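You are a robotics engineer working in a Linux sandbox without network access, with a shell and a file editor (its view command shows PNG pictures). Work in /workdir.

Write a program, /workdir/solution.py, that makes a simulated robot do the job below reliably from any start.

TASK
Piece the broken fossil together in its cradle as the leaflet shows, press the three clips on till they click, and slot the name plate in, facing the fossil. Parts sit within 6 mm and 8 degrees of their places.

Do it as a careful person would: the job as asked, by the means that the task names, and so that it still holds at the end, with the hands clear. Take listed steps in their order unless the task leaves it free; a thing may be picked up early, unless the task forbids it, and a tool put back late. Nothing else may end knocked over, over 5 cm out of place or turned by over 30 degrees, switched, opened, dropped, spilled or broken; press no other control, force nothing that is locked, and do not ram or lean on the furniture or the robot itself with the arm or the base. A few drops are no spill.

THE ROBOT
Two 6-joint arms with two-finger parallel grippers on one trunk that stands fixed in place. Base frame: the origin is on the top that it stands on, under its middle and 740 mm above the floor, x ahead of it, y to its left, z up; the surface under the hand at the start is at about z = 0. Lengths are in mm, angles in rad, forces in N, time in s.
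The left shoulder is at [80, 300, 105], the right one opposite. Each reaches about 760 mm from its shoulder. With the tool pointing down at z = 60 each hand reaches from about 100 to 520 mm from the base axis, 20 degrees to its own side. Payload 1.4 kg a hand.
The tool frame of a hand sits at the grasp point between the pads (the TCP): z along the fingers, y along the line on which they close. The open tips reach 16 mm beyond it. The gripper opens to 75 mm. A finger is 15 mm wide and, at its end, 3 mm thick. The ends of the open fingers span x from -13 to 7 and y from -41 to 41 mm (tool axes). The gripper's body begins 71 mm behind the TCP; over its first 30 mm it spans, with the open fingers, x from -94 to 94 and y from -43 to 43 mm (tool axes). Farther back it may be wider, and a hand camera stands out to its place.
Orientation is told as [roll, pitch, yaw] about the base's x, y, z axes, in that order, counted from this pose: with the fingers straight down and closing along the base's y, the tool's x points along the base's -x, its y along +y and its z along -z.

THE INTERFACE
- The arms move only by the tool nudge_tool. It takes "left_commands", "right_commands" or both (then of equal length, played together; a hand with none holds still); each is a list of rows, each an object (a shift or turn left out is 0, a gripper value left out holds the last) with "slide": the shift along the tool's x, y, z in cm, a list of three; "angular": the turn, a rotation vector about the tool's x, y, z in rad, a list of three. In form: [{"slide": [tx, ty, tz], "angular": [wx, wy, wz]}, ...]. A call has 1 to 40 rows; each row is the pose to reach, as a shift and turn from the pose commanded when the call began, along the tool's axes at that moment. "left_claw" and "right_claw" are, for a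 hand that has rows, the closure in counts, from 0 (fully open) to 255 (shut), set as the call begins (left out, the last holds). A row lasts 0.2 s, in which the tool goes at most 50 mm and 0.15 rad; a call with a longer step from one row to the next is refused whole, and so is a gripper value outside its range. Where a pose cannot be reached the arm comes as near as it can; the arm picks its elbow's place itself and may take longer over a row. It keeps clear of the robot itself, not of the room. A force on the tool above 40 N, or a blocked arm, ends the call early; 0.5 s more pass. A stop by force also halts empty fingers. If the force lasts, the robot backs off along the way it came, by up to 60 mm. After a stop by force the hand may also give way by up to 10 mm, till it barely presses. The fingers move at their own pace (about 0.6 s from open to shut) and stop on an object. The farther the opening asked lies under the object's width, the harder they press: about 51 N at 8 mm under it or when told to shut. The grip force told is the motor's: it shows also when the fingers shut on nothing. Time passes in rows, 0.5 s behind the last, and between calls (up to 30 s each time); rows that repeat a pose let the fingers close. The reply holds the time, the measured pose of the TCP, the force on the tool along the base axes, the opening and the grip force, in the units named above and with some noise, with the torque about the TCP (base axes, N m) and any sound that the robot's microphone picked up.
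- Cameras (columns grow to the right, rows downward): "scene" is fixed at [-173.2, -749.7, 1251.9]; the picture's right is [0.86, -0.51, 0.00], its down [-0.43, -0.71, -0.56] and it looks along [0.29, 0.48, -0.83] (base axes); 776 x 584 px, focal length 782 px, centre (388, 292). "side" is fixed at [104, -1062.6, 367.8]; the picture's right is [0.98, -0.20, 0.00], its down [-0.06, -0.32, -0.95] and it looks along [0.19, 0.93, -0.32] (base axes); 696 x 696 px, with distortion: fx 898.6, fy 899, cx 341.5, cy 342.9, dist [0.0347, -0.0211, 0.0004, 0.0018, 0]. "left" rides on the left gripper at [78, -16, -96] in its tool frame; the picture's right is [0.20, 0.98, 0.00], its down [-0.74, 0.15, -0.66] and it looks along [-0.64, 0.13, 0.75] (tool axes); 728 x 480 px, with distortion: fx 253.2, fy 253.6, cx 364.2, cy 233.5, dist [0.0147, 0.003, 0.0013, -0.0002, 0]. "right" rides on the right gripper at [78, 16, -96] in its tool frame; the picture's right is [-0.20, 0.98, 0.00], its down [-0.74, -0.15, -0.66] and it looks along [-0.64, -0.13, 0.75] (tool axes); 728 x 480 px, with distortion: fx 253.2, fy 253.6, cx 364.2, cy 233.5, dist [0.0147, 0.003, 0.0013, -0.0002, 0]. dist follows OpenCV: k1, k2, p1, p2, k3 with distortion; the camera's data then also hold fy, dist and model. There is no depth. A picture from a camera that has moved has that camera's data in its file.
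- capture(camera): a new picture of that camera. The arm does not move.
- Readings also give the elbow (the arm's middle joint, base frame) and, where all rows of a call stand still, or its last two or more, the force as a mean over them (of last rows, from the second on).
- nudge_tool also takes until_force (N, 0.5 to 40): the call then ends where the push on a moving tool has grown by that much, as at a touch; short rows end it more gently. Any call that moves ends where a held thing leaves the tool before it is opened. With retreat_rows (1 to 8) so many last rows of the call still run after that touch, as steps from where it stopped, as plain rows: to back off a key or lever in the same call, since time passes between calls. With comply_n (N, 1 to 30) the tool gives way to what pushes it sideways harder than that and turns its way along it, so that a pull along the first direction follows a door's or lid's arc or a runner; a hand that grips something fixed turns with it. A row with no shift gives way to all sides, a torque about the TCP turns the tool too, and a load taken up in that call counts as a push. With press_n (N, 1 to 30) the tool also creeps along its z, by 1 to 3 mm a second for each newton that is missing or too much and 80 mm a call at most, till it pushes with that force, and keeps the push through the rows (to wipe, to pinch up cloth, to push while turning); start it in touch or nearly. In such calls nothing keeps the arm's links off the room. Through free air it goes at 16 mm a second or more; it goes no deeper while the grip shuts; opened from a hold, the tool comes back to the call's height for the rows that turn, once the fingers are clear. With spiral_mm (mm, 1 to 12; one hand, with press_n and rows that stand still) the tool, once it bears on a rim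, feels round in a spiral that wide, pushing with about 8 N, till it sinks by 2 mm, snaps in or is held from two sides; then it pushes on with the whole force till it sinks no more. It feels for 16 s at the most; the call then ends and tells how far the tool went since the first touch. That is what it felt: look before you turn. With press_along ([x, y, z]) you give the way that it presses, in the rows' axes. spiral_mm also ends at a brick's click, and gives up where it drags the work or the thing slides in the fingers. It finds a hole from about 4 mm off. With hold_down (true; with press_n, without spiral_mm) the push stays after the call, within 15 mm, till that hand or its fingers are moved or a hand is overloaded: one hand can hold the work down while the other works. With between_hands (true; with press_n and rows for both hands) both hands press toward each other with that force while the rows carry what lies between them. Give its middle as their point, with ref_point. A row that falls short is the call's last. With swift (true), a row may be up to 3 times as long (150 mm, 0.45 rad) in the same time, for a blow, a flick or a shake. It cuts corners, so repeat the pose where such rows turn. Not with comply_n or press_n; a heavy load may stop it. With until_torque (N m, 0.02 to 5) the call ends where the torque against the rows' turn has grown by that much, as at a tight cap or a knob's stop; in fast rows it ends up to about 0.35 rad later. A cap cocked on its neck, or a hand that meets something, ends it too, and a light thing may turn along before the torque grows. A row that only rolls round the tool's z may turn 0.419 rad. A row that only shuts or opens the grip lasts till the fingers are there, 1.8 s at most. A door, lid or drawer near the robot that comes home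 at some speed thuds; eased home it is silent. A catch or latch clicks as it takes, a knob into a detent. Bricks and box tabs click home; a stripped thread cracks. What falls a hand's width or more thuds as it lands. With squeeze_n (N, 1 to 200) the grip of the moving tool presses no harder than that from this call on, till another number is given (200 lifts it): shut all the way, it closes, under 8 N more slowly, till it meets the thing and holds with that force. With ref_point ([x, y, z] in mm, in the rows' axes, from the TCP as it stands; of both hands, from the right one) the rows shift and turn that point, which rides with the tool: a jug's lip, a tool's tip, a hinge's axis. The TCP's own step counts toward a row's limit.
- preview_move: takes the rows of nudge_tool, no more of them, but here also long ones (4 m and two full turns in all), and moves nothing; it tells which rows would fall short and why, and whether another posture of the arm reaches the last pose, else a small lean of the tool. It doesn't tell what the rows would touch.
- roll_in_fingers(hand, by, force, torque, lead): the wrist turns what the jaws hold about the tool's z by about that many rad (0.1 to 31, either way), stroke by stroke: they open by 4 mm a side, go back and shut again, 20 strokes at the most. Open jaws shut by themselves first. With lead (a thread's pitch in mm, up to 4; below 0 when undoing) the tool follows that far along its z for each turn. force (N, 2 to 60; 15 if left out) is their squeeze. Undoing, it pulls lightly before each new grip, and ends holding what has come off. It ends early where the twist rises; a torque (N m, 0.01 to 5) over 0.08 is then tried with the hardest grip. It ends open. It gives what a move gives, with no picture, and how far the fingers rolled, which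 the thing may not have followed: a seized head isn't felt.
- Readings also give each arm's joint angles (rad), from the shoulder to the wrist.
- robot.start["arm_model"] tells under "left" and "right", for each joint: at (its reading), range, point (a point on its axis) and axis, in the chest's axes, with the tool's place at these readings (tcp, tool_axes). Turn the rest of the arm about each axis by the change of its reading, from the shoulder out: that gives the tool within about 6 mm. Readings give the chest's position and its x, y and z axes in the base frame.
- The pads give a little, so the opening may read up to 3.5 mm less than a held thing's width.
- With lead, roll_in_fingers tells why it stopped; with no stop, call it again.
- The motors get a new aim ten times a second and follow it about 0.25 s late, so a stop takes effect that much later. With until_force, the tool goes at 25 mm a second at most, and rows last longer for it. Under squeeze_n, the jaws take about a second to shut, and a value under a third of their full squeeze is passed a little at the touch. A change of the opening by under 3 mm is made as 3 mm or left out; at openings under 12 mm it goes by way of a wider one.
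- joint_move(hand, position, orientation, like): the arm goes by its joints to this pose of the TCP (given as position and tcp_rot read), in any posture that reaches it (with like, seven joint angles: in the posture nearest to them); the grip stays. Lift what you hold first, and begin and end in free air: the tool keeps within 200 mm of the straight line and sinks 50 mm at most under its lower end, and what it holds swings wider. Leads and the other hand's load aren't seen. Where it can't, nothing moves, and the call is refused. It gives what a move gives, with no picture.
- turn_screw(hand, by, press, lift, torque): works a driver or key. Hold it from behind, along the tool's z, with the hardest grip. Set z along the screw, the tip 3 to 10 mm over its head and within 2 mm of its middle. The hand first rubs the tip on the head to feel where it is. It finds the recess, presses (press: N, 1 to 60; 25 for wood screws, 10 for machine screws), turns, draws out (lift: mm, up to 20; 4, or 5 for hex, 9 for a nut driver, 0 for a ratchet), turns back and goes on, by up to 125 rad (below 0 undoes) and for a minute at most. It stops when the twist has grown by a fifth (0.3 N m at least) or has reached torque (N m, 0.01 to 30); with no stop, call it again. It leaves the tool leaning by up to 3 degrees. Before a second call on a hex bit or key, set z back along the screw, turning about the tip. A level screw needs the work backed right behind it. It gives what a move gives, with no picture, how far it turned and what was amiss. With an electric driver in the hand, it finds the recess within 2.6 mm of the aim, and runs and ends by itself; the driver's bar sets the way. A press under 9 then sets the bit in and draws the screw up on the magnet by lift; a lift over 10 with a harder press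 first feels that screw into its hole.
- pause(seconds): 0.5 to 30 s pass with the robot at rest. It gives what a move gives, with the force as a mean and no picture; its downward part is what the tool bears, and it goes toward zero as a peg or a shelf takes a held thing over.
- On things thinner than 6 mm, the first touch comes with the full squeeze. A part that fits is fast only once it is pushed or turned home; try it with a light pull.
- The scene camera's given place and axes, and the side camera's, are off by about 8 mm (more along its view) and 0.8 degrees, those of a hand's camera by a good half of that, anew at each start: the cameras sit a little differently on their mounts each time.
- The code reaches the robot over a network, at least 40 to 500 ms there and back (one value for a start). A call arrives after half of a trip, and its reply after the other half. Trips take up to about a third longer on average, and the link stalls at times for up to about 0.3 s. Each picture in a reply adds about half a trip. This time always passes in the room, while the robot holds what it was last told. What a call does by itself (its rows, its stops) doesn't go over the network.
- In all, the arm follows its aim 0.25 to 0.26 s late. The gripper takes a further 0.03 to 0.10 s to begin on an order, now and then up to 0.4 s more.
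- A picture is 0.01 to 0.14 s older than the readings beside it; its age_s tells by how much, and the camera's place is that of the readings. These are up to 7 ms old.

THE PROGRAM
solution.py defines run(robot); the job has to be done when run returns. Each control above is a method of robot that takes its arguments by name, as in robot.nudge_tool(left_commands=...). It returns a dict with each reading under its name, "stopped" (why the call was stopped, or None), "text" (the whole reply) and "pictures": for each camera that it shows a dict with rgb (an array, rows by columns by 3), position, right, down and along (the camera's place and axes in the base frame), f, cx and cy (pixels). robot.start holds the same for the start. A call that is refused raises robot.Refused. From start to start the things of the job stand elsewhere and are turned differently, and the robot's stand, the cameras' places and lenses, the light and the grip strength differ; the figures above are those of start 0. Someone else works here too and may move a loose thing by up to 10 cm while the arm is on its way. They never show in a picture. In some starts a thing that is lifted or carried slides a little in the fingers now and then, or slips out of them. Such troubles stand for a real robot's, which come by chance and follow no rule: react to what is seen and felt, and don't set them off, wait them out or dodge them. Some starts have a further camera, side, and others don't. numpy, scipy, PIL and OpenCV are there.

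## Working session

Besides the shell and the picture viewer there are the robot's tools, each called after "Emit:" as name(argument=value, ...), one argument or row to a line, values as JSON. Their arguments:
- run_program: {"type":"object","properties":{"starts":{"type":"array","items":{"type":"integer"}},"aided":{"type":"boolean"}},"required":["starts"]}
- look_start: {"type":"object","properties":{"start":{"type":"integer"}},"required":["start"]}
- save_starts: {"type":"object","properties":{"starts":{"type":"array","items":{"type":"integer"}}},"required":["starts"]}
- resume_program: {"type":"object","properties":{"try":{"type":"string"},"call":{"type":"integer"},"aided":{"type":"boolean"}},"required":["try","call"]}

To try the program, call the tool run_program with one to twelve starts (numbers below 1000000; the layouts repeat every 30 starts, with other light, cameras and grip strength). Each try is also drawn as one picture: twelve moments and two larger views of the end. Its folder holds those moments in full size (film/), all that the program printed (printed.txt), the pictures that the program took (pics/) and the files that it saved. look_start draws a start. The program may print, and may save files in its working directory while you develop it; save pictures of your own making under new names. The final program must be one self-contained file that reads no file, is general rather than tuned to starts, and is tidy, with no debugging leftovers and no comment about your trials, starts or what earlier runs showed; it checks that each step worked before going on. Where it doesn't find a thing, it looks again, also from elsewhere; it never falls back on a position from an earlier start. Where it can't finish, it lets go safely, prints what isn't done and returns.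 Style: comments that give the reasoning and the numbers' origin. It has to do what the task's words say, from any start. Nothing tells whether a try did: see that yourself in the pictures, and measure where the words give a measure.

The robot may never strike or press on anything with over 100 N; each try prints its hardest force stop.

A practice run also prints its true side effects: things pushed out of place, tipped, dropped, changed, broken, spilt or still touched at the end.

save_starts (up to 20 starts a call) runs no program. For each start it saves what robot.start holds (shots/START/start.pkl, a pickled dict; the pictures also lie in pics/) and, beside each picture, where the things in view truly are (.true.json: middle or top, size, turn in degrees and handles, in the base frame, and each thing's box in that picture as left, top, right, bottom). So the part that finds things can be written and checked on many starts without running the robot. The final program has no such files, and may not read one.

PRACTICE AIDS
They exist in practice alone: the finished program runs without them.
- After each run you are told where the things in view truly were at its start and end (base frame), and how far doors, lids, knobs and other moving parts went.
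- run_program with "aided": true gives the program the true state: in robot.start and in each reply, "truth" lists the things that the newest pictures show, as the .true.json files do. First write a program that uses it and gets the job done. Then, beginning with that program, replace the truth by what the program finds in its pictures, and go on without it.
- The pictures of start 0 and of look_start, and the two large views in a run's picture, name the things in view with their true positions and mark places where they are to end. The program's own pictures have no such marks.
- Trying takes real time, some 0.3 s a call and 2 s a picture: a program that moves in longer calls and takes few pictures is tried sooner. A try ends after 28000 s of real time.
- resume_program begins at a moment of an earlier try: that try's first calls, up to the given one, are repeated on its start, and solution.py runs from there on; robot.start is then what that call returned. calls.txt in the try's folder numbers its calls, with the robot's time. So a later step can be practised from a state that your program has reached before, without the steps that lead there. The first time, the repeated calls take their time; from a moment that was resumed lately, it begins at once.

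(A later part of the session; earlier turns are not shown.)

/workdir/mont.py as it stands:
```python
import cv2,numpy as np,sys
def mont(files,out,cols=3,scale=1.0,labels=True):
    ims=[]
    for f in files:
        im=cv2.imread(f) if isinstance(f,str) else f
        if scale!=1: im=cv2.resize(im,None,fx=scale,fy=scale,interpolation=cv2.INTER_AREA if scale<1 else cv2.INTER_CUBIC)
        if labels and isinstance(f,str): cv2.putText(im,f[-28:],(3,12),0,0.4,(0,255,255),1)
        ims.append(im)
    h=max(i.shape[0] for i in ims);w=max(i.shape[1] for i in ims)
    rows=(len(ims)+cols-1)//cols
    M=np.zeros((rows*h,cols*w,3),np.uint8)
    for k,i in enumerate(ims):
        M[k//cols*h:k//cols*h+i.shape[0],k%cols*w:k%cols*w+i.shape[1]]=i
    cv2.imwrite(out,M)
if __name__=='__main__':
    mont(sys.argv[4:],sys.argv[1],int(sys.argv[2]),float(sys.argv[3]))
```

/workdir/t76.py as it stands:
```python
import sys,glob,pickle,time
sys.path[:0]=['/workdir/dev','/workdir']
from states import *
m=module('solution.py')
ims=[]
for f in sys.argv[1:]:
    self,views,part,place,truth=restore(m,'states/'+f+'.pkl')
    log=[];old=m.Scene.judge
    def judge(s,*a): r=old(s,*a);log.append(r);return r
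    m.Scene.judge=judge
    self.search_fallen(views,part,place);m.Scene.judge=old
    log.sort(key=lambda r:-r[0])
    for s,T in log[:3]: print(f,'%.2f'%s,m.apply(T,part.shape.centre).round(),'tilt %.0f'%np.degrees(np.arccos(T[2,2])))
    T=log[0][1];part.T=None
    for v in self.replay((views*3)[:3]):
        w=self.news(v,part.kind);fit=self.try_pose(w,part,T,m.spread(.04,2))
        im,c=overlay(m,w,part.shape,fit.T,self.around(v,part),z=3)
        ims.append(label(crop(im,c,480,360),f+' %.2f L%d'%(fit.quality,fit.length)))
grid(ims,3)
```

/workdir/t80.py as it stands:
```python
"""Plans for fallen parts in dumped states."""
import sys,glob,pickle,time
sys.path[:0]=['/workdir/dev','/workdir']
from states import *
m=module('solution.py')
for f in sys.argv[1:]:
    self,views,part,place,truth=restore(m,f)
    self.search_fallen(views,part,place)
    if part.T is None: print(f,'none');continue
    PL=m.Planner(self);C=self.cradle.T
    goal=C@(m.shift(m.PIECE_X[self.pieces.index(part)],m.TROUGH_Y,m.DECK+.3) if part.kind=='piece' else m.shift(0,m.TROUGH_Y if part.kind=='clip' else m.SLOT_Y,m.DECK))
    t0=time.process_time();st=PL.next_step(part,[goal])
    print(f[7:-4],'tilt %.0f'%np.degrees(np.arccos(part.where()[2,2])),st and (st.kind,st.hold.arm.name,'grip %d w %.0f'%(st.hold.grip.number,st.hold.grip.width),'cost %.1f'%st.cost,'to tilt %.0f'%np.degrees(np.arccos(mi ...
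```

```bash
cd /workdir && cat src/c_vision.py; cat dev/t76.py; cat dev/t80.py; ls states
```

```text
# --------------------------------------------------------------------------------------- vision

GAMMA = 1.3  # blur moves an edge toward its dark side, unless the brightness is raised to about this power


def camera_pose(picture):
    u, _, v = np.linalg.svd(np.c_[picture["right"], picture["down"], picture["along"]])
    return pose(u @ v, picture["position"])


class View:
    """A hand camera's picture, with both arms' readings at that moment."""

    def __init__(self, arm, picture, readings):
        self.arm, self.rgb, self.readings = arm, np.asarray(picture["rgb"]), readings
        self.image = cv2.GaussianBlur(self.rgb.astype(np.float32), (0, 0), 0.6)
        self.focal = np.array([picture["f"], picture.get("fy", picture["f"])], float)
        self.middle = np.array([picture["cx"], picture["cy"]], float)
        self.distortion = np.array(picture.get("dist", np.zeros(5)), float)
        # The picture's lowest third shows little but the gripper's body.
        self.size = np.array([self.rgb.shape[1], 0.66 * self.rgb.shape[0]])
        self.usable = np.ones(self.rgb.shape[:2], bool)  # the pixels at which an outline counts

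    def pixels(self, points):
        """Projects points given in the camera's frame. Those behind it land outside the picture."""
        p = np.clip(points[..., :2] / np.maximum(points[..., 2:], 1e-3), -2, 2)
        x, y = p[..., 0], p[..., 1]
        k1, k2, p1, p2, k3 = self.distortion
        r = x * x + y * y
        g = 1 + r * (k1 + r * (k2 + r * k3))
        bent = np.stack([x * g + 2 * p1 * x * y + p2 * (r + 2 * x * x), y * g + p1 * (r + 2 * y * y) + 2 * p2 * x * y], -1)
        return bent * self.focal + self.middle

    def inside(self, uv, margin=3):
        return ((uv > margin) & (uv < self.size - 1 - margin)).all(-1)

    def paint(self, shapes, grow):
        """The pixels that the placed shapes cover, widened by `grow` pixels."""
        mask = np.zeros(self.rgb.shape[:2], np.uint8)
        for shape, T in shapes:
            for hull in shape.hulls:
                corners = apply(T, hull)
                if corners[:, 2].min() > 15:
                    cv2.fillConvexPoly(mask, cv2.convexHull(self.pixels(corners).round().astype(np.int32)), 1)
        return cv2.dilate(mask, np.ones((2 * grow + 1, 2 * grow + 1), np.uint8)) > 0

    def flatten(self, picture, T, xs, ys):
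        """Resamples a picture on a grid in the plane z = 0 of the pose T (camera's frame); 0 where unseen."""
        x, y = np.meshgrid(xs, ys)
        uv = self.pixels(apply(T, np.dstack([x, y, 0 * x]))).astype(np.float32)
        uv[~self.inside(uv, 0)] = -9
        return cv2.remap(picture, uv[..., 0], uv[..., 1], cv2.INTER_LINEAR)


class Outline:
    """Those edge points of a placed shape that should show in a view, with the change of colour
    to be expected across each. `others` may hide them or lie behind them."""

    def __init__(self, view, shape, T, others):
        self.view = view
        eye = inv(T)[:3, 3]
        front = (shape.normals @ eye > shape.levels)[shape.faces]
        rim = front[:, 0] != front[:, 1]
        points = apply(T, shape.points)
        uv = view.pixels(points)
        i = np.flatnonzero(np.where(shape.smooth, rim, front.any(1)) & (points[:, 2] > 25) & (points[:, 2] < 480)
                           & view.inside(uv))
        i = i[view.usable[tuple(uv[i].astype(int).T[::-1])]]
        points, uv, steps = points[i], uv[i], shape.steps[i] @ T[:3, :3].T
        along = view.pixels(points + 0.05 * steps) - uv
        aside = unit(np.cross(points, steps)) * points[:, 2:] * (0.6 / view.focal[0])
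        normal = unit(along)[:, ::-1] * [-1, 1]
        normal *= np.sign(((view.pixels(points + aside) - uv) * normal).sum(1))[:, None]
        # Rays 0.6 pixels to either side of each point tell what the edge parts. Two more, three times as
        # far out, stand for the lens's blur, which leaves little of a thin line.
        rays = np.vstack([points + k * aside for k in (1, -1, 3.3, -3.3)])
        depth, face = shape.cast(eye, rays @ T[:3, :3])
        colour = np.where(np.isfinite(depth)[:, None], shape.colours[face], TABLE)
        faces = np.tile(shape.faces[i], (4, 1))
        own = np.isfinite(depth) & ((face[:, None] == faces).any(1)
                                    | np.tile(rim[i], 4) & (shape.owner[face] == shape.owner[faces[:, 0]]))
        for other, To in others:
            nearer, face = other.cast(inv(To)[:3, 3], rays @ To[:3, :3])
            hit = nearer < depth
            depth[hit], colour[hit], own[hit] = nearer[hit], other.colours[face[hit]], False
        own, depth = own.reshape(4, -1)[:2], depth.reshape(4, -1)[:2]
        a, b = colour.reshape(2, 2, -1, 3).mean(0) ** GAMMA
        contrast = (a - b) / (a + b)
        strong = np.linalg.norm(contrast, axis=1)
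        keep = own.any(0) & (own | (depth > 0.985)).all(0) & (strong > 0.15)
        self.points, self.uv, self.normal, self.contrast = points[keep], uv[keep], normal[keep], contrast[keep]
        # A point counts by the pixels that it stands for, and less where its edge is faint.
        self.weight = (np.minimum(20 * np.linalg.norm(along, axis=1), 5) * np.clip(strong / 0.5, 0.5, 1))[keep]
        self.length = self.weight.sum()
        # Edges that run across most others count more: they alone hold a long thing along its length.
        common = (self.normal.T * self.weight) @ self.normal / (self.length + 1) + 0.1 * np.eye(2)
        self.weight = self.weight * (self.normal @ np.linalg.inv(common) * self.normal).sum(1)
        # How far each point moves along its normal as the pose changes.
        slope = np.stack([((view.pixels(self.points + 0.01 * T[:3, k]) - self.uv) * self.normal).sum(1) * 100
                          for k in range(3)], 1)
        self.slope = np.hstack([np.cross(shape.points[i][keep], slope), slope])
        # Light and blur also move edges by some 0.4 pixels: outward, unevenly so, and toward their dark side.
        outward = self.outward = own[1, keep] * 1.0 - own[0, keep]
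        place = (self.uv - view.pixels(apply(T, shape.centre))) * T[2, 3] / (view.focal[0] * shape.radius)
        self.bias = 0.4 * np.c_[outward, outward[:, None] * place, np.sign(self.contrast.sum(1))]

    def edges(self, reach, most):
        """The `most` best matching edges within `reach` pixels of each point: offsets, and strengths of 0 to 1."""
        s = np.arange(-reach - 1.5, reach + 1.51, 0.5)
        profile = 0
        for aside in (-1.2, 0, 1.2):
            at = (self.uv + aside * self.normal[:, ::-1] * [-1, 1])[:, None] + s[:, None] * self.normal[:, None]
            at = at.astype(np.float32)
            profile = profile + cv2.remap(self.view.image, at[..., 0], at[..., 1], cv2.INTER_LINEAR,
                                          borderMode=cv2.BORDER_REPLICATE) / 3
        profile = (profile + 10) ** GAMMA
        level = profile.mean(1, keepdims=True) if reach < 3 else cv2.blur(profile, (11, 1))[:, 2:-1]
        step = (profile[:, 3:] - profile[:, :-3]) / level
        # Hue counts three times as much as brightness, which shadows change too.
        mix = self.contrast + 8 * (self.contrast - self.contrast.mean(1, keepdims=True))
        match = np.einsum("nsc,nc->ns", step, mix) / (mix * self.contrast).sum(1)[:, None]
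        a, b, c = match[:, :-2], match[:, 1:-1], match[:, 2:]
        peak = np.where((b >= a) & (b > c), b, 0)
        best = np.argsort(-peak, 1)[:, :most]
        a, b, c, peak = (np.take_along_axis(v, best, 1) for v in (a, b, c, peak))
        offset = s[best + 1] + 0.75 + np.clip(0.25 * (a - c) / np.minimum(a - 2 * b + c, -1e-9), -0.5, 0.5)
        return offset, np.clip((peak - 0.08) / 0.35, 0, 1)


class Fit:
    """Fits a shape to a view's edges, from the expected pose T (camera's frame) with covariance S.

    Many starts drawn from S slide to their nearest edges at once, in ever tighter passes, so that a
    wrong edge nearby does not trap the fit. Gives the pose T, the information H about it, the length of
    outline in view (pixels) and the quality: the share of that length which lies on a matching edge."""

    def __init__(self, view, shape, T, S, others):
        self.T, self.H, self.length, self.quality = T, np.zeros((6, 6)), 0.0, 0.0
        scatter = np.linalg.cholesky(S)
        draws = np.random.default_rng(0).standard_normal((96, 6))
        draws[0] = 0
        for final in (False, False, False, True):
            outline = Outline(view, shape, self.T, others)
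            self.length = outline.length
            if outline.length < 50:
                return
            doubt = 3 * np.percentile(np.linalg.norm(outline.slope @ scatter, axis=1), 80)
            final = final or doubt < 2.5
            reach = 2.5 if final else min(max(doubt, 4), 32)
            offset, strength = outline.edges(reach, 2 if final else 3 if reach < 12 else 5)
            some = slice(None, None, 1 if final else 1 + len(offset) // 200)
            J = np.hstack([outline.slope, outline.bias]) if final else outline.slope[some]
            offset, strength, weight, n = offset[some], strength[some], outline.weight[some], J.shape[1]
            # Neighbouring pixels share their errors: 8 count as one reading, and there are 80 at the most.
            weight = weight * min(outline.length / 8, 80) / weight.sum()
            products = (J[:, :, None] * J[:, None, :]).reshape(-1, n * n)
            prior, so_far = block_diag(np.linalg.inv(S), np.eye(n - 6)), np.pad(change(T, self.T), (0, n - 6))
            x = np.zeros((1, n)) if final else draws[:24 if reach < 12 else 96] @ scatter.T
            for width in np.geomspace(reach / 2.5, max(0.8, reach / 10), 7):
                near = strength * np.exp(-0.5 * ((offset - (x @ J.T)[..., None]) / width) ** 2)
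                held = near.max(2) * weight
                goal = offset[np.arange(len(J)), near.argmax(2)]
                H = (held @ products).reshape(-1, n, n) / (0.6 * width) ** 2
                pull = (held * goal) @ J / (0.6 * width) ** 2 - prior @ so_far
                x = np.linalg.solve(H + prior, pull[..., None])[..., 0]
            best = np.argmax(3 * held.sum(1) - 0.5 * ((x + so_far) @ prior * (x + so_far)).sum(1))
            self.T, H = self.T @ delta(x[best]), H[best]
            if final:
                self.H = H[:6, :6] - H[:6, 6:] @ np.linalg.solve((H + prior)[6:, 6:], H[6:, :6])
                self.quality = held.sum() / weight.sum()
                return
            scatter = scatter * min(0.25, 8 / doubt)
017_start19_226.pkl
017_start24_156.pkl
017_start24_166.pkl
017_start24_178.pkl
017_start24_209.pkl
018_start39_348.pkl
018_start40_277.pkl
018_start40_304.pkl
018_start40_387.pkl
018_start40_406.pkl
018_start40_430.pkl
018_start40_454.pkl
018_start40_478.pkl
018_start40_504.pkl
019_start48_153.pkl
019_start48_510.pkl
019_start50_105.pkl
019_start50_145.pkl
019_start50_54.pkl
019_start50_65.pkl
019_start50_92.pkl
019_start51_327.pkl
019_start51_353.pkl
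019_start52_160.pkl
019_start52_178.pkl
019_start52_186.pkl
019_start52_192.pkl
019_start52_574.pkl
019_start53_487.pkl
019_start55_188.pkl
019_start55_412.pkl
019_start55_422.pkl
019_start55_989.pkl
020_start14_125.pkl
020_start14_393.pkl
020_start14_460.pkl
020_start14_52.pkl
020_start14_62.pkl
020_start14_701.pkl
020_start14_98.pkl
020_start26_519.pkl
020_start26_53.pkl
020_start26_531.pkl
020_start26_543.pkl
020_start26_553.pkl
020_start26_624.pkl
020_start26_647.pkl
020_start26_687.pkl
020_start26_705.pkl
020_start26_82.pkl
020_start26_90.pkl
020_start26_98.pkl
020_start28_238.pkl
020_start28_262.pkl
020_start28_354.pkl
020_start28_631.pkl
020_start29_268.pkl
020_start29_274.pkl
020_start29_280.pkl
020_start50_125.pkl
020_start50_133.pkl
020_start50_240.pkl
020_start50_265.pkl
020_start50_719.pkl
020_start50_84.pkl
020_start51_327.pkl
020_start51_335.pkl
020_start51_344.pkl
020_start51_373.pkl
020_start51_681.pkl
020_start55_469.pkl
021_start66_180.pkl
021_start66_220.pkl
021_start66_227.pkl
021_start66_234.pkl
021_start66_240.pkl
021_start66_282.pkl
021_start66_289.pkl
021_start66_309.pkl
021_start66_348.pkl
021_start66_355.pkl
021_start66_362.pkl
021_start66_368.pkl
021_start66_408.pkl
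021_start66_415.pkl
021_start66_422.pkl
021_start66_429.pklcat: dev/t76.py: No such file or directory
cat: dev/t80.py: No such file or directory
```

```bash
cd /workdir && ls; ls dev; cat t76.py; cat t80.py; cat dev/states.py; cat t75.py
```

```text
armx.pkl
cr.pkl
cr.py
cr2.pkl
cr3.pkl
cr4.pkl
cr5.pkl
cr6.pkl
crfits.pkl
dev
dump.log
e1.py
e2.py
e3.py
fallen
fi.pkl
fi3.pkl
g.py
kin0.py
mont.py
o0.txt
o1.txt
o2.txt
o75.txt
pi.pkl
pi2.pkl
pics
runs
shots
solution.py
src
src_015
src_016
src_019
src_020
st.py
start0
states
t1.py
t10.py
t11.py
t12.py
t13.py
t14.py
t15.py
t16.py
t17.py
t18.py
t19.py
t2.py
t20.py
t21.py
t22.py
t23.py
t24.py
t25.py
t26.py
t27.py
t28.py
t29.py
t3.py
t30.py
t31.py
t32.py
t33.py
t34.py
t35.py
t36.py
t37.py
t38.py
t39.py
t4.py
t40.py
t41.py
t42.py
t43.py
t44.py
t45.py
t46.py
t47.py
t48.py
t49.py
t5.py
t50.py
t51.py
t52.py
t53.py
t54.py
t55.py
t56.py
t57.py
t58.py
t6.py
t60.py
t61.py
t62.py
t63.py
t64.py
t65.py
t66.py
t67.py
t68.py
t69.py
t7.py
t70.py
t71.py
t72.py
t73.py
t74.py
t75.py
t76.py
t77.py
t78.py
t79.py
t8.py
t80.py
t81.py
t9.py
tab.py
tab2.py
tex.npy
tq
tr
tru.py
v
zoom.py
am0.py
am1.py
base.py
build.py
cam0.py
cr0.py
data0.py
e10.py
e11.py
e12.py
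e13.py
e14.py
e15.py
e16.py
e4.py
e5.py
e6.py
e7.py
e8.py
e9.py
ed.py
edge0.py
edge1.py
ex1.py
ex2.py
ex3.py
ex4.py
ex5.py
load.py
plot.py
rec.py
replay.py
sabotage.py
states.py
trace.py
x1.py
x2.py
import sys,glob,pickle,time
sys.path[:0]=['/workdir/dev','/workdir']
from states import *
m=module('solution.py')
ims=[]
for f in sys.argv[1:]:
    self,views,part,place,truth=restore(m,'states/'+f+'.pkl')
    log=[];old=m.Scene.judge
    def judge(s,*a): r=old(s,*a);log.append(r);return r
    m.Scene.judge=judge
    self.search_fallen(views,part,place);m.Scene.judge=old
    log.sort(key=lambda r:-r[0])
    for s,T in log[:3]: print(f,'%.2f'%s,m.apply(T,part.shape.centre).round(),'tilt %.0f'%np.degrees(np.arccos(T[2,2])))
    T=log[0][1];part.T=None
    for v in self.replay((views*3)[:3]):
        w=self.news(v,part.kind);fit=self.try_pose(w,part,T,m.spread(.04,2))
        im,c=overlay(m,w,part.shape,fit.T,self.around(v,part),z=3)
        ims.append(label(crop(im,c,480,360),f+' %.2f L%d'%(fit.quality,fit.length)))
grid(ims,3)
"""Plans for fallen parts in dumped states."""
import sys,glob,pickle,time
sys.path[:0]=['/workdir/dev','/workdir']
from states import *
m=module('solution.py')
for f in sys.argv[1:]:
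    self,views,part,place,truth=restore(m,f)
    self.search_fallen(views,part,place)
    if part.T is None: print(f,'none');continue
    PL=m.Planner(self);C=self.cradle.T
    goal=C@(m.shift(m.PIECE_X[self.pieces.index(part)],m.TROUGH_Y,m.DECK+.3) if part.kind=='piece' else m.shift(0,m.TROUGH_Y if part.kind=='clip' else m.SLOT_Y,m.DECK))
    t0=time.process_time();st=PL.next_step(part,[goal])
    print(f[7:-4],'tilt %.0f'%np.degrees(np.arccos(part.where()[2,2])),st and (st.kind,st.hold.arm.name,'grip %d w %.0f'%(st.hold.grip.number,st.hold.grip.width),'cost %.1f'%st.cost,'to tilt %.0f'%np.degrees(np.arccos(min(1,st.T[2,2]))),'daring',PL.daring),'cpu %.0f'%(time.process_time()-t0),flush=True)
"""Dumps the job's state at each search_fallen call of a run, and loads it under the present code."""
import sys,pickle,glob,os,types
sys.path[:0]=['/workdir/dev','/workdir']
from replay import *
def shapes(m): return [m.CRADLE,m.BOARD,m.STAND,m.CLIP,m.PLATE,*m.PIECES]
def save(m,obj,f):
    ids={id(s):k for k,s in enumerate(shapes(m))}
    class P(pickle.Pickler):
        def persistent_id(s,o): return ids.get(id(o)) if isinstance(o,m.Shape) else None
    P(open(f,'wb')).dump(obj)
def restore(m,f):
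    sys.modules['runsol']=m;sh=shapes(m)
    class U(pickle.Unpickler):
        def persistent_load(s,k): return sh[k]
    scene,views,part,place,truth=U(open(f,'rb')).load()
    for v in views: v.image=cv2.GaussianBlur(v.rgb.astype(np.float32),(0,0),0.6);v.usable=np.ones(v.rgb.shape[:2],bool)
    return scene,views,part,place,truth
def dump(run):
    name=run.split('/')[-1]
    calls=[int(l.split()[0]) for l in open(run+'/trace.txt') if 'FALLEN' in l]
    if not calls: return
    def hook(m,job,robot):
        sys.modules['runsol']=m
        old=m.Scene.search_fallen
        def new(s,views,part,place):
            truth={}
            for n,k,r in robot.rec[max(0,len(robot.log)-7):len(robot.log)+60][::-1]:
                pass
            near=[t for n,k,r in robot.rec[max(0,len(robot.log)-6):len(robot.log)] if n=='capture' for t in r.get('truth',[])]
            ims=[v.image for v in views]
            for v in views: v.image=None
            save(m,(s,views,part,place,near),'/workdir/states/%s_%d.pkl'%(name,len(robot.log)))
            for v,i in zip(views,ims): v.image=i
            return old(s,views,part,place)
        m.Scene.search_fallen=new
        m._instrument(robot);m.print=lambda *a:None
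    replay(run,max(calls),hook)
if __name__=='__main__':
    os.makedirs('/workdir/states',exist_ok=True)
    for run in sys.argv[1:]:
        try: dump(run)
        except Exception as e: print(run,'ERR',repr(e)[:200])
        print(run,'done',flush=True)
"""Runs search_fallen on dumped states under the present code."""
import sys,glob,pickle,time
sys.path[:0]=['/workdir/dev','/workdir']
from states import *
m=module('solution.py')
NAME={'piece':'fossil piece','clip':'bridge clip','plate':'name plate'}
for f in sys.argv[1:]:
    self,views,part,place,truth=restore(m,f)
    tr=[t for t in truth if t['name']==NAME[part.kind]]
    P=np.array([t['centre'] for t in tr]).reshape(-1,3)
    t0=time.process_time()
    self.search_fallen(views,part,place)
    score,rank,n,T=self.debug
    near=np.linalg.norm((P-place)[:,:2],axis=1).min() if len(tr) else 999
    d=np.linalg.norm(P-m.apply(T,part.shape.centre),axis=1)
    print('%-18s %-5s %.2f #%2d/%d off %3.0f tilt %3.0f true %3.0f (nearest %d) cpu %d'%(f[7:-4],part.kind,score,rank,n,d.min() if len(tr) else 999,np.degrees(np.arccos(T[2,2].clip(-1,1))),tr[d.argmin()]['tilt'] if len(tr) else -1,near,time.process_time()-t0),'none' if part.T is None else '<<<' if not len(tr) or d.min()>15 else '',flush=True)
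    ims=[]
    for v in self.replay((views*3)[:3]):
        part.T=None;w=self.news(v)
        fit=self.try_pose(w,part,T,m.spread(.04,2))
        im,c=overlay(m,w,part.shape,fit.T,self.around(v,part),z=2)
        ims.append(label(crop(im,c,240,220),f[11:-4]+' %.2f'%fit.quality))
    cv2.imwrite('fallen/'+f[7:-4]+'.png',np.hstack(ims))
```

```bash
cd /workdir && cat src/b_shapes.py
```

```text
# --------------------------------------------------------------------------------------- shapes

# Colours as the hand cameras see them in plain light; only their ratios are used.
TABLE, LINEN, RIM, WOOD = (140, 138, 128), (190, 168, 125), (175, 125, 80), (165, 110, 65)
FELT, BRASS, STEEL = (125, 45, 48), (200, 150, 45), (48, 44, 42)
STONE, GREY, WHITE, SHADOW = (40, 37, 34), (78, 76, 80), (195, 190, 182), (38, 27, 20)


def solid(bottom, top, colour, shade=0.55, smooth=False, faces=None):
    """A convex solid between two polygons. Faces 0 and 1 are these, and the sides follow. Upright
    faces are darker by `shade`; the sides of a smooth solid show as edges only in its outline."""
    n = len(bottom)
    corners = np.array(list(bottom) + list(top), float)
    rings = [list(range(n)), list(range(n, 2 * n))] + [[i, (i + 1) % n, n + (i + 1) % n, n + i] for i in range(n)]
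    middles = np.array([corners[r].mean(0) for r in rings])
    normals = unit(np.array([np.cross(corners[r] - m, np.roll(corners[r], -1, 0) - m).sum(0)
                             for r, m in zip(rings, middles)]))
    normals *= np.sign((normals * (middles - corners.mean(0))).sum(1))[:, None]
    colours = np.outer(shade + (1 - shade) * np.clip(normals[:, 2], 0, 1), colour)
    for face, own in (faces or {}).items():
        colours[face] = own
    edges = []  # two corners, two faces, smooth or not
    for i in range(n):
        j = (i + 1) % n
        edges += [(i, j, 0, 2 + i, 0), (n + i, n + j, 1, 2 + i, 0), (i, n + i, 2 + i, 2 + (i - 1) % n, smooth)]
    return corners, normals, (normals * middles).sum(1), colours, np.array(edges, int)


def slab(outline, z0, z1, colour, **looks):
    return solid([(x, y, z0) for x, y in outline], [(x, y, z1) for x, y in outline], colour, **looks)


def box(x0, x1, y0, y1, z0, z1, colour, **looks):
    return slab([(x0, y0), (x1, y0), (x1, y1), (x0, y1)], z0, z1, colour, **looks)


def rod(x, y, radius, z0, z1, colour, sides=12, **looks):
    a = np.arange(sides) * 2 * np.pi / sides
    return slab(np.c_[x + radius * np.cos(a), y + radius * np.sin(a)], z0, z1, colour, smooth=True, **looks)


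def frame(x, y, inner, outer, z0, z1, colour, inside=None):
    """Four walls round (x, y), from the inner half sizes to the outer ones. A narrow slot has a dark inside."""
    solids = [] if inside is None else [box(x - inner[0], x + inner[0], y - inner[1], y + inner[1], z0, z0 + 0.1, inside)]
    for s in (1, -1):
        solids.append(box(x - inner[0], x + inner[0], y + s * inner[1], y + s * outer[1], z0, z1, colour,
                          faces=inside and {2: inside}))
        solids.append(box(x + s * inner[0], x + s * outer[0], y - outer[1], y + outer[1], z0, z1, colour,
                          faces=inside and {5: inside}))
    return solids


class Shape:
    """A union of convex solids, with points every `step` mm along its edges."""

    def __init__(self, solids, step):
        self.hulls = [s[0] for s in solids]
        self.corners, self.normals, self.levels, self.colours = (np.concatenate([s[k] for s in solids])
                                                                 for k in range(4))
        counts = [len(s[1]) for s in solids]
        self.first = np.cumsum([0] + counts[:-1])
        self.owner = np.repeat(np.arange(len(solids)), counts)
        firsts = np.cumsum([0] + [len(h) for h in self.hulls])
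        edges = np.concatenate([s[4] + [c, c, f, f, 0] for s, c, f in zip(solids, firsts, self.first)])
        start = self.corners[edges[:, 0]]
        along = self.corners[edges[:, 1]] - start
        parts = np.maximum(1, (np.linalg.norm(along, axis=1) / step).astype(int))
        e = np.repeat(np.arange(len(edges)), parts)
        self.points = start[e] + along[e] * np.concatenate([(np.arange(n) + 0.5) / n for n in parts])[:, None]
        self.steps = (along / parts[:, None])[e]
        self.faces, self.smooth = edges[e, 2:4], edges[e, 4] > 0
        self.skin = np.vstack([self.corners, self.points[::max(1, round(3 / step))]])
        self.low, self.high = self.corners.min(0), self.corners.max(0)
        self.centre, self.radius = (self.low + self.high) / 2, np.linalg.norm(self.high - self.low) / 2

    def cast(self, eye, rays):
        """Where rays from the eye first meet the shape (in ray lengths, inf if not), and on which face."""
        depth, face = np.full(len(rays), np.inf), np.zeros(len(rays), int)
        with np.errstate(divide="ignore", invalid="ignore"):
            a, b = (self.low - eye) / rays, (self.high - eye) / rays
            near = np.minimum(a, b).max(1) <= np.maximum(a, b).min(1)
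            if near.any():
                slope = (rays[near] @ self.normals.T).astype(np.float32)
                t = (self.levels - self.normals @ eye).astype(np.float32) / slope
                enter = np.where(slope < 0, t, np.float32(0))
                first = np.maximum.reduceat(enter, self.first, 1)
                last = np.minimum.reduceat(np.where(slope >= 0, t, np.float32(1e6)), self.first, 1)
                first = np.where((first < last) & (first > 0), first, np.inf)
                depth[near] = first.min(1)
                face[near] = np.where(self.owner == first.argmin(1)[:, None], enter, -1).argmax(1)
        return depth, face

    def distance(self, points, limit):
        """How near the points come to the shape (below 0 if inside), told up to `limit`."""
        points = points[((points > self.low - limit) & (points < self.high + limit)).all(1)]
        if not len(points):
            return limit
        return min(limit, np.maximum.reduceat(points @ self.normals.T - self.levels, self.first, 1).min())


def clearance(a, Ta, b, Tb, limit):
    """The gap between two placed shapes, told up to `limit`."""
    D = inv(Tb) @ Ta
    if np.linalg.norm(apply(D, a.centre) - b.centre) > a.radius + b.radius + limit:
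        return limit
    return min(b.distance(apply(D, a.skin), limit), a.distance(apply(inv(D), b.skin), limit))


# All sizes below were measured on the things themselves with the hand cameras.
# The cradle's frame: origin on the table under its middle, x toward the wide end, y toward the slot.
DECK, TROUGH_Y, TROUGH_END, TROUGH_DEPTH = 26.0, -8.0, 140.5, 5.0
STUDS_X, STUD_Y, STUD_HEIGHT = (93.0, 0.0, -93.0), 38.0, 6.0
SLOT_Y, SLOT_DEPTH = 55.0, 9.0
BOARD_HALF, BOARD_FLOOR = (109.8, 129.8), 9.0
STAND_AT = (50.0, 95.0, BOARD_FLOOR)  # the plate's stand on its board
TAPER = 13 / 280


def half_width(x):
    """The fossil's half width at x along the trough."""
    return 17.76 + TAPER * x


# The pieces, from the narrow end: where each one's middle belongs, its length along the centre line,
# and the slopes dx/dy of the ten cuts.
PIECE_X = (-123.7, -93.5, -62.6, -32.0, -1.3, 30.6, 62.3, 93.5, 123.8)
PIECE_LENGTH = (32.1, 27.4, 33.6, 26.6, 34.0, 28.9, 33.7, 27.9, 31.9)
CUTS = (0.0, 0.411, -0.300, 0.120, 0.420, -0.200, 0.246, -0.319, 0.095, 0.0)
# Across the top, in half widths: the black bevel begins, the white border begins, the centre lines.
BEVEL, BORDER, CENTRE_LINES = 0.851, 0.758, (0.134, 0.048)
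# Where the white arcs cross the centre line.
SEPTA = (-139.7, -131, -121.7, -112.5, -102.7, -93, -82.7, -71.7, -60.7, -50, -38.7, -26, -13, -0.7, 13.5, 27.7,
         42, 56.7, 72, 88.7, 105.2, 122, 139.7)


def piece_shape(k):
    """Origin under the middle, x toward the wide end. The sides are upright for the first 14 mm."""
    half = [(1, 0), (1, 14)] + [(f, 20.85 - 2.02 * f * f) for f in (BEVEL, BORDER, *CENTRE_LINES)]
    ends = []
    for x, slope in ((-PIECE_LENGTH[k] / 2, CUTS[k]), (PIECE_LENGTH[k] / 2, CUTS[k + 1])):
        section = [(f * half_width(PIECE_X[k] + x) / (1 - f * TAPER * slope), z)
                   for f, z in half + [(-f, z) for f, z in half[::-1]]]
        ends.append([(x + y * slope, y, z) for y, z in section])
    return Shape([solid(*ends, STONE, shade=1, faces=dict(zip(range(4, 11), itertools.cycle((WHITE, GREY)))))], 1.5)


def cradle_shape():
    def level(x, y, z):
        return [(-x, -y, z), (x, -y, z), (x, y, z), (-x, y, z)]

    end, y, top = TROUGH_END, TROUGH_Y, DECK + 4.9
    narrow, wide, rim = 12.34, 24.92, 4.6  # the trough's inner half widths, and its rim's width
    felt = [(0.6 - end, y - narrow + 1), (end - 0.6, y - wide + 1), (end - 0.6, y + wide - 1),
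            (0.6 - end, y + narrow - 1)]
    solids = [box(-157, 157, -65.2, 65.2, 0, DECK - 0.8, WOOD, shade=0.8),
              solid(level(157, 65.2, DECK - 0.8), level(156.2, 64.4, DECK), WOOD, shade=0.8),
              slab(felt, DECK, DECK + 0.3, FELT),
              box(-end - 7.5, -end, y - narrow - rim, y + narrow + rim, DECK, top, WOOD),
              box(end, end + 7.5, y - wide - rim, y + wide + rim, DECK, top, WOOD)]
    for s in (1, -1):
        solids.append(slab([(-end, y + s * narrow), (end, y + s * wide), (end, y + s * (wide + rim)),
                            (-end, y + s * (narrow + rim))], DECK, top, WOOD))
        solids += [rod(x, y + s * STUD_Y, 2.4, DECK, DECK + STUD_HEIGHT, (130, 80, 20), sides=8, shade=0.9,
                       faces={1: (220, 180, 80)}) for x in STUDS_X]
    return Shape(solids + frame(0, SLOT_Y, (35.7, 3), (40.5, 7.1), DECK, DECK + SLOT_DEPTH, WOOD, SHADOW), 3.5)


@functools.lru_cache(None)
def hand_shape(opening, side):
    """Fingers, their base plates, the rails, the motor, the camera and the wrist, in the tool's frame."""
    def section(s, z, x0, x1, y0, y1):
        return [(x, s * (opening / 2 + y), z) for x, y in ((x1, y0), (x1, y1), (x0, y1), (x0, y0))]

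    solids = []
    for s in (1, -1):
        cuts = [section(s, 16, -6, 6.5, 0, 3), section(s, -12, -30, 6.5, 0.6, 7.6), section(s, -52, -62, 6.5, 3, 25)]
        solids += [solid(a, b, STEEL) for a, b in zip(cuts, cuts[1:])]
        solids.append(solid(section(s, -52, -92, 6.5, 3, 27), section(s, -68, -92, 6.5, 3, 27), STEEL))
    y = -16 * side
    return Shape(solids + [box(-94, 6, -43, 43, -101, -68, STEEL), box(-80, -8, -36, 36, -200, -101, STEEL),
                           box(-8, 80, y - 10, y + 10, -130, -116, STEEL),
                           solid([(94, y - 21, -83), (94, y + 21, -83), (63, y + 21, -111), (63, y - 21, -111)],
                                 [(109, y - 21, -101), (109, y + 21, -101), (78, y + 21, -129), (78, y - 21, -129)],
                                 STEEL)], 7)


def finger_shape(opening):
    """The fingers as their own camera sees them."""
    solids = []
    for s in (1, -1):
        cuts = [[(x, s * (opening / 2 + y), z) for x, y in ((x1, y0), (x1, y1), (x0, y1), (x0, y0))]
                for z, x0, x1, y0, y1 in ((14.8, -5.4, 6.4, -0.1, 2.7), (-12.3, -29.7, 6.4, 0.7, 7.6),
                                          (-46.3, -55, 5.7, 2.9, 22.6))]
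        solids += [solid(a, b, STEEL, shade=1) for a, b in zip(cuts, cuts[1:])]
    return Shape(solids, 1.5)


CRADLE = cradle_shape()
PIECES = [piece_shape(k) for k in range(9)]
BOARD = Shape([box(-BOARD_HALF[0], BOARD_HALF[0], -BOARD_HALF[1], BOARD_HALF[1], 0, BOARD_FLOOR, RIM, faces={1: LINEN})]
              + frame(0, 0, np.subtract(BOARD_HALF, 5), BOARD_HALF, BOARD_FLOOR, 11.9, RIM), 5)
STAND = Shape(frame(0, 0, (35.9, 2.7), (40.4, 7), 0, 8.7, (120, 80, 50), SHADOW), 2)
# The clip's origin lies between the ends of its legs, with y along the bar.
CLIP = Shape([box(-5.05, 5.05, -43, 43, 23.8, 31.8, BRASS, shade=0.7)]
             + [rod(0, y, 5.2, 0, 23.8, BRASS, shade=0.7) for y in (STUD_Y, -STUD_Y)], 1.5)
# The plate's origin lies under its middle, with x along it; the print faces -y.
PLATE = Shape([box(-34.7, 34.7, -1.9, 1.9, 0, 45.8, (55, 52, 50), faces={2: (200, 195, 180)})], 1.5)
```

```bash
cd /workdir && export OMP_NUM_THREADS=1 && cat dev/replay.py | head -80; python t76.py 021_start66_180 021_start66_220 021_start66_282
```

```text
"""Replays a run with its own solution.py, and keeps a record of every fit that follow/confirm made."""
import sys,glob,pickle,importlib.util,copy,os,numpy as np,cv2
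sys.path[:0]=['/workdir/dev','/workdir']
from mont import mont
np.set_printoptions(precision=2,suppress=True,linewidth=170)
def module(path):
    sp=importlib.util.spec_from_file_location('runsol',path);m=importlib.util.module_from_spec(sp);sp.loader.exec_module(m);return m
class Done(BaseException): pass
class Fake:
    class Refused(Exception): pass
    def __init__(s,run,upto=1e9):
        s.start,s.rec=pickle.load(open(f'{run}/rec.pkl','rb'));s.log=[];s.upto=upto
        for k,p in s.start['pictures'].items(): p['rgb']=cv2.imread(f'{run}/pics/000_{k}.png')[:,:,::-1].copy()
        files=iter(sorted((f for f in glob.glob(f'{run}/pics/*.png') if '/000_' not in f),key=lambda f:int(f.split('/')[-1].split('_')[0])))
        for n,kw,r in s.rec:
            for k,p in r['pictures'].items(): p['file']=next(files,None)
    def __getattr__(s,name):
        def call(**kw):
            if len(s.log)>=min(len(s.rec),s.upto): raise Done
            n,k,r=s.rec[len(s.log)];s.log.append((n,k,r))
            assert n==name,(len(s.log),n,name)
            for p in r['pictures'].values(): s.file=p['file']
            return {**r,'pictures':{c:{**p,'rgb':cv2.imread(p['file'])[:,:,::-1].copy()} for c,p in r['pictures'].items()}}
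        return call
def replay(run,upto=1e9,hook=None,path=None):
    m=module(path or f'{run}/solution.py');robot=Fake(run,upto);job=m.Job(robot);m.print=lambda *a:None
    if hook: hook(m,job,robot)
    try: job.run()
    except (Done,TypeError) as e: pass
    return m,job,robot
def overlay(m,view,shape,T,others,col=(0,255,0),z=3,pad=25,also=None):
    im=cv2.resize(view.rgb[:,:,::-1],None,fx=z,fy=z,interpolation=cv2.INTER_CUBIC)
    o=m.Outline(view,shape,T,others)
    if len(o.uv):
        off,st=o.edges(2.5,1)
        for (u,v),d,s in zip(o.uv,off[:,0],st[:,0]): cv2.circle(im,(int((u+.5)*z),int((v+.5)*z)),1,col if s>.3 and abs(d)<1 else (0,0,255),-1)
    c=view.pixels(m.apply(T,shape.centre));
    return im,c*z
def crop(im,c,w,h):
    im=cv2.copyMakeBorder(im,h,h,w,w,0);x,y=int(c[0])+w,int(c[1])+h;return im[y-h//2:y+h//2,x-w//2:x+w//2].copy()
def label(im,t): cv2.putText(im,t,(4,14),0,.5,(255,255,255),3);cv2.putText(im,t,(4,14),0,.5,(0,0,0),1);return im
def grid(ims,n,f='/workdir/v/a.png'):
    ims=list(ims)+[np.zeros_like(ims[0])]*(-len(ims)%n)
    cv2.imwrite(f,np.vstack([np.hstack(ims[i:i+n]) for i in range(0,len(ims),n)]))
def show(run,calls,kinds=None,w=480,h=400,n=3,z=3,path=None):
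    ims=[]
    def hook(m,job,robot):
        for name in ('follow','confirm'):
            def new(s,view,thing,*a,old=getattr(m.Scene,name)):
                r=old(s,view,thing,*a)
                if len(robot.log) in calls and (thing.kind in kinds if kinds else thing in s.parts) and thing.T is not None:
                    im,c=overlay(m,view,thing.shape,s.in_camera(view,thing)[0],s.around(view,thing),z=z)
                    if 0<c[0]<728*z and 0<c[1]<480*z: ims.append(label(crop(im,c,w,h),'%d %s %s'%(len(robot.log),thing.name[:8],r)))
                return r
            setattr(m.Scene,name,new)
    replay(run,max(calls),hook,path);grid(ims,n)
def whole(run,calls,kinds,box=(100,0,628,320),z=2,n=1,path=None):
    ims={}
    def hook(m,job,robot):
        for name in ('follow','confirm'):
            def new(s,view,thing,*a,old=getattr(m.Scene,name)):
                r=old(s,view,thing,*a)
                if len(robot.log) in calls:
                    im=cv2.resize(view.rgb[:,:,::-1],None,fx=z,fy=z,interpolation=cv2.INTER_CUBIC)
                    for t in s.found():
                        if t.kind in kinds:
                            o=m.Outline(view,t.shape,s.in_camera(view,t)[0],s.around(view,t))
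                            if len(o.uv):
                                off,st=o.edges(2.5,1)
                                for (u,v),d,q in zip(o.uv,off[:,0],st[:,0]): cv2.circle(im,(int((u+.5)*z),int((v+.5)*z)),1,(0,255,0) if q>.3 and abs(d)<1 else (0,0,255),-1)
                    ims[len(robot.log)]=label(im[box[1]*z:box[3]*z,box[0]*z:box[2]*z].copy(),str(len(robot.log)))
                return r
            setattr(m.Scene,name,new)
    replay(run,max(calls),hook,path);grid(list(ims.values()),n)
021_start66_180 0.30 [ 378. -189.   24.] tilt 94
021_start66_180 0.26 [ 378. -190.   21.] tilt 104
021_start66_180 0.26 [ 375. -200.   14.] tilt 85
021_start66_220 0.32 [ 446. -171.   49.] tilt 66
021_start66_220 0.27 [ 377. -189.   24.] tilt 94
021_start66_220 0.27 [ 378. -188.   25.] tilt 92
021_start66_282 0.34 [ 447. -178.   46.] tilt 64
021_start66_282 0.33 [ 444. -174.   50.] tilt 66
021_start66_282 0.31 [ 444. -175.   50.] tilt 120
```

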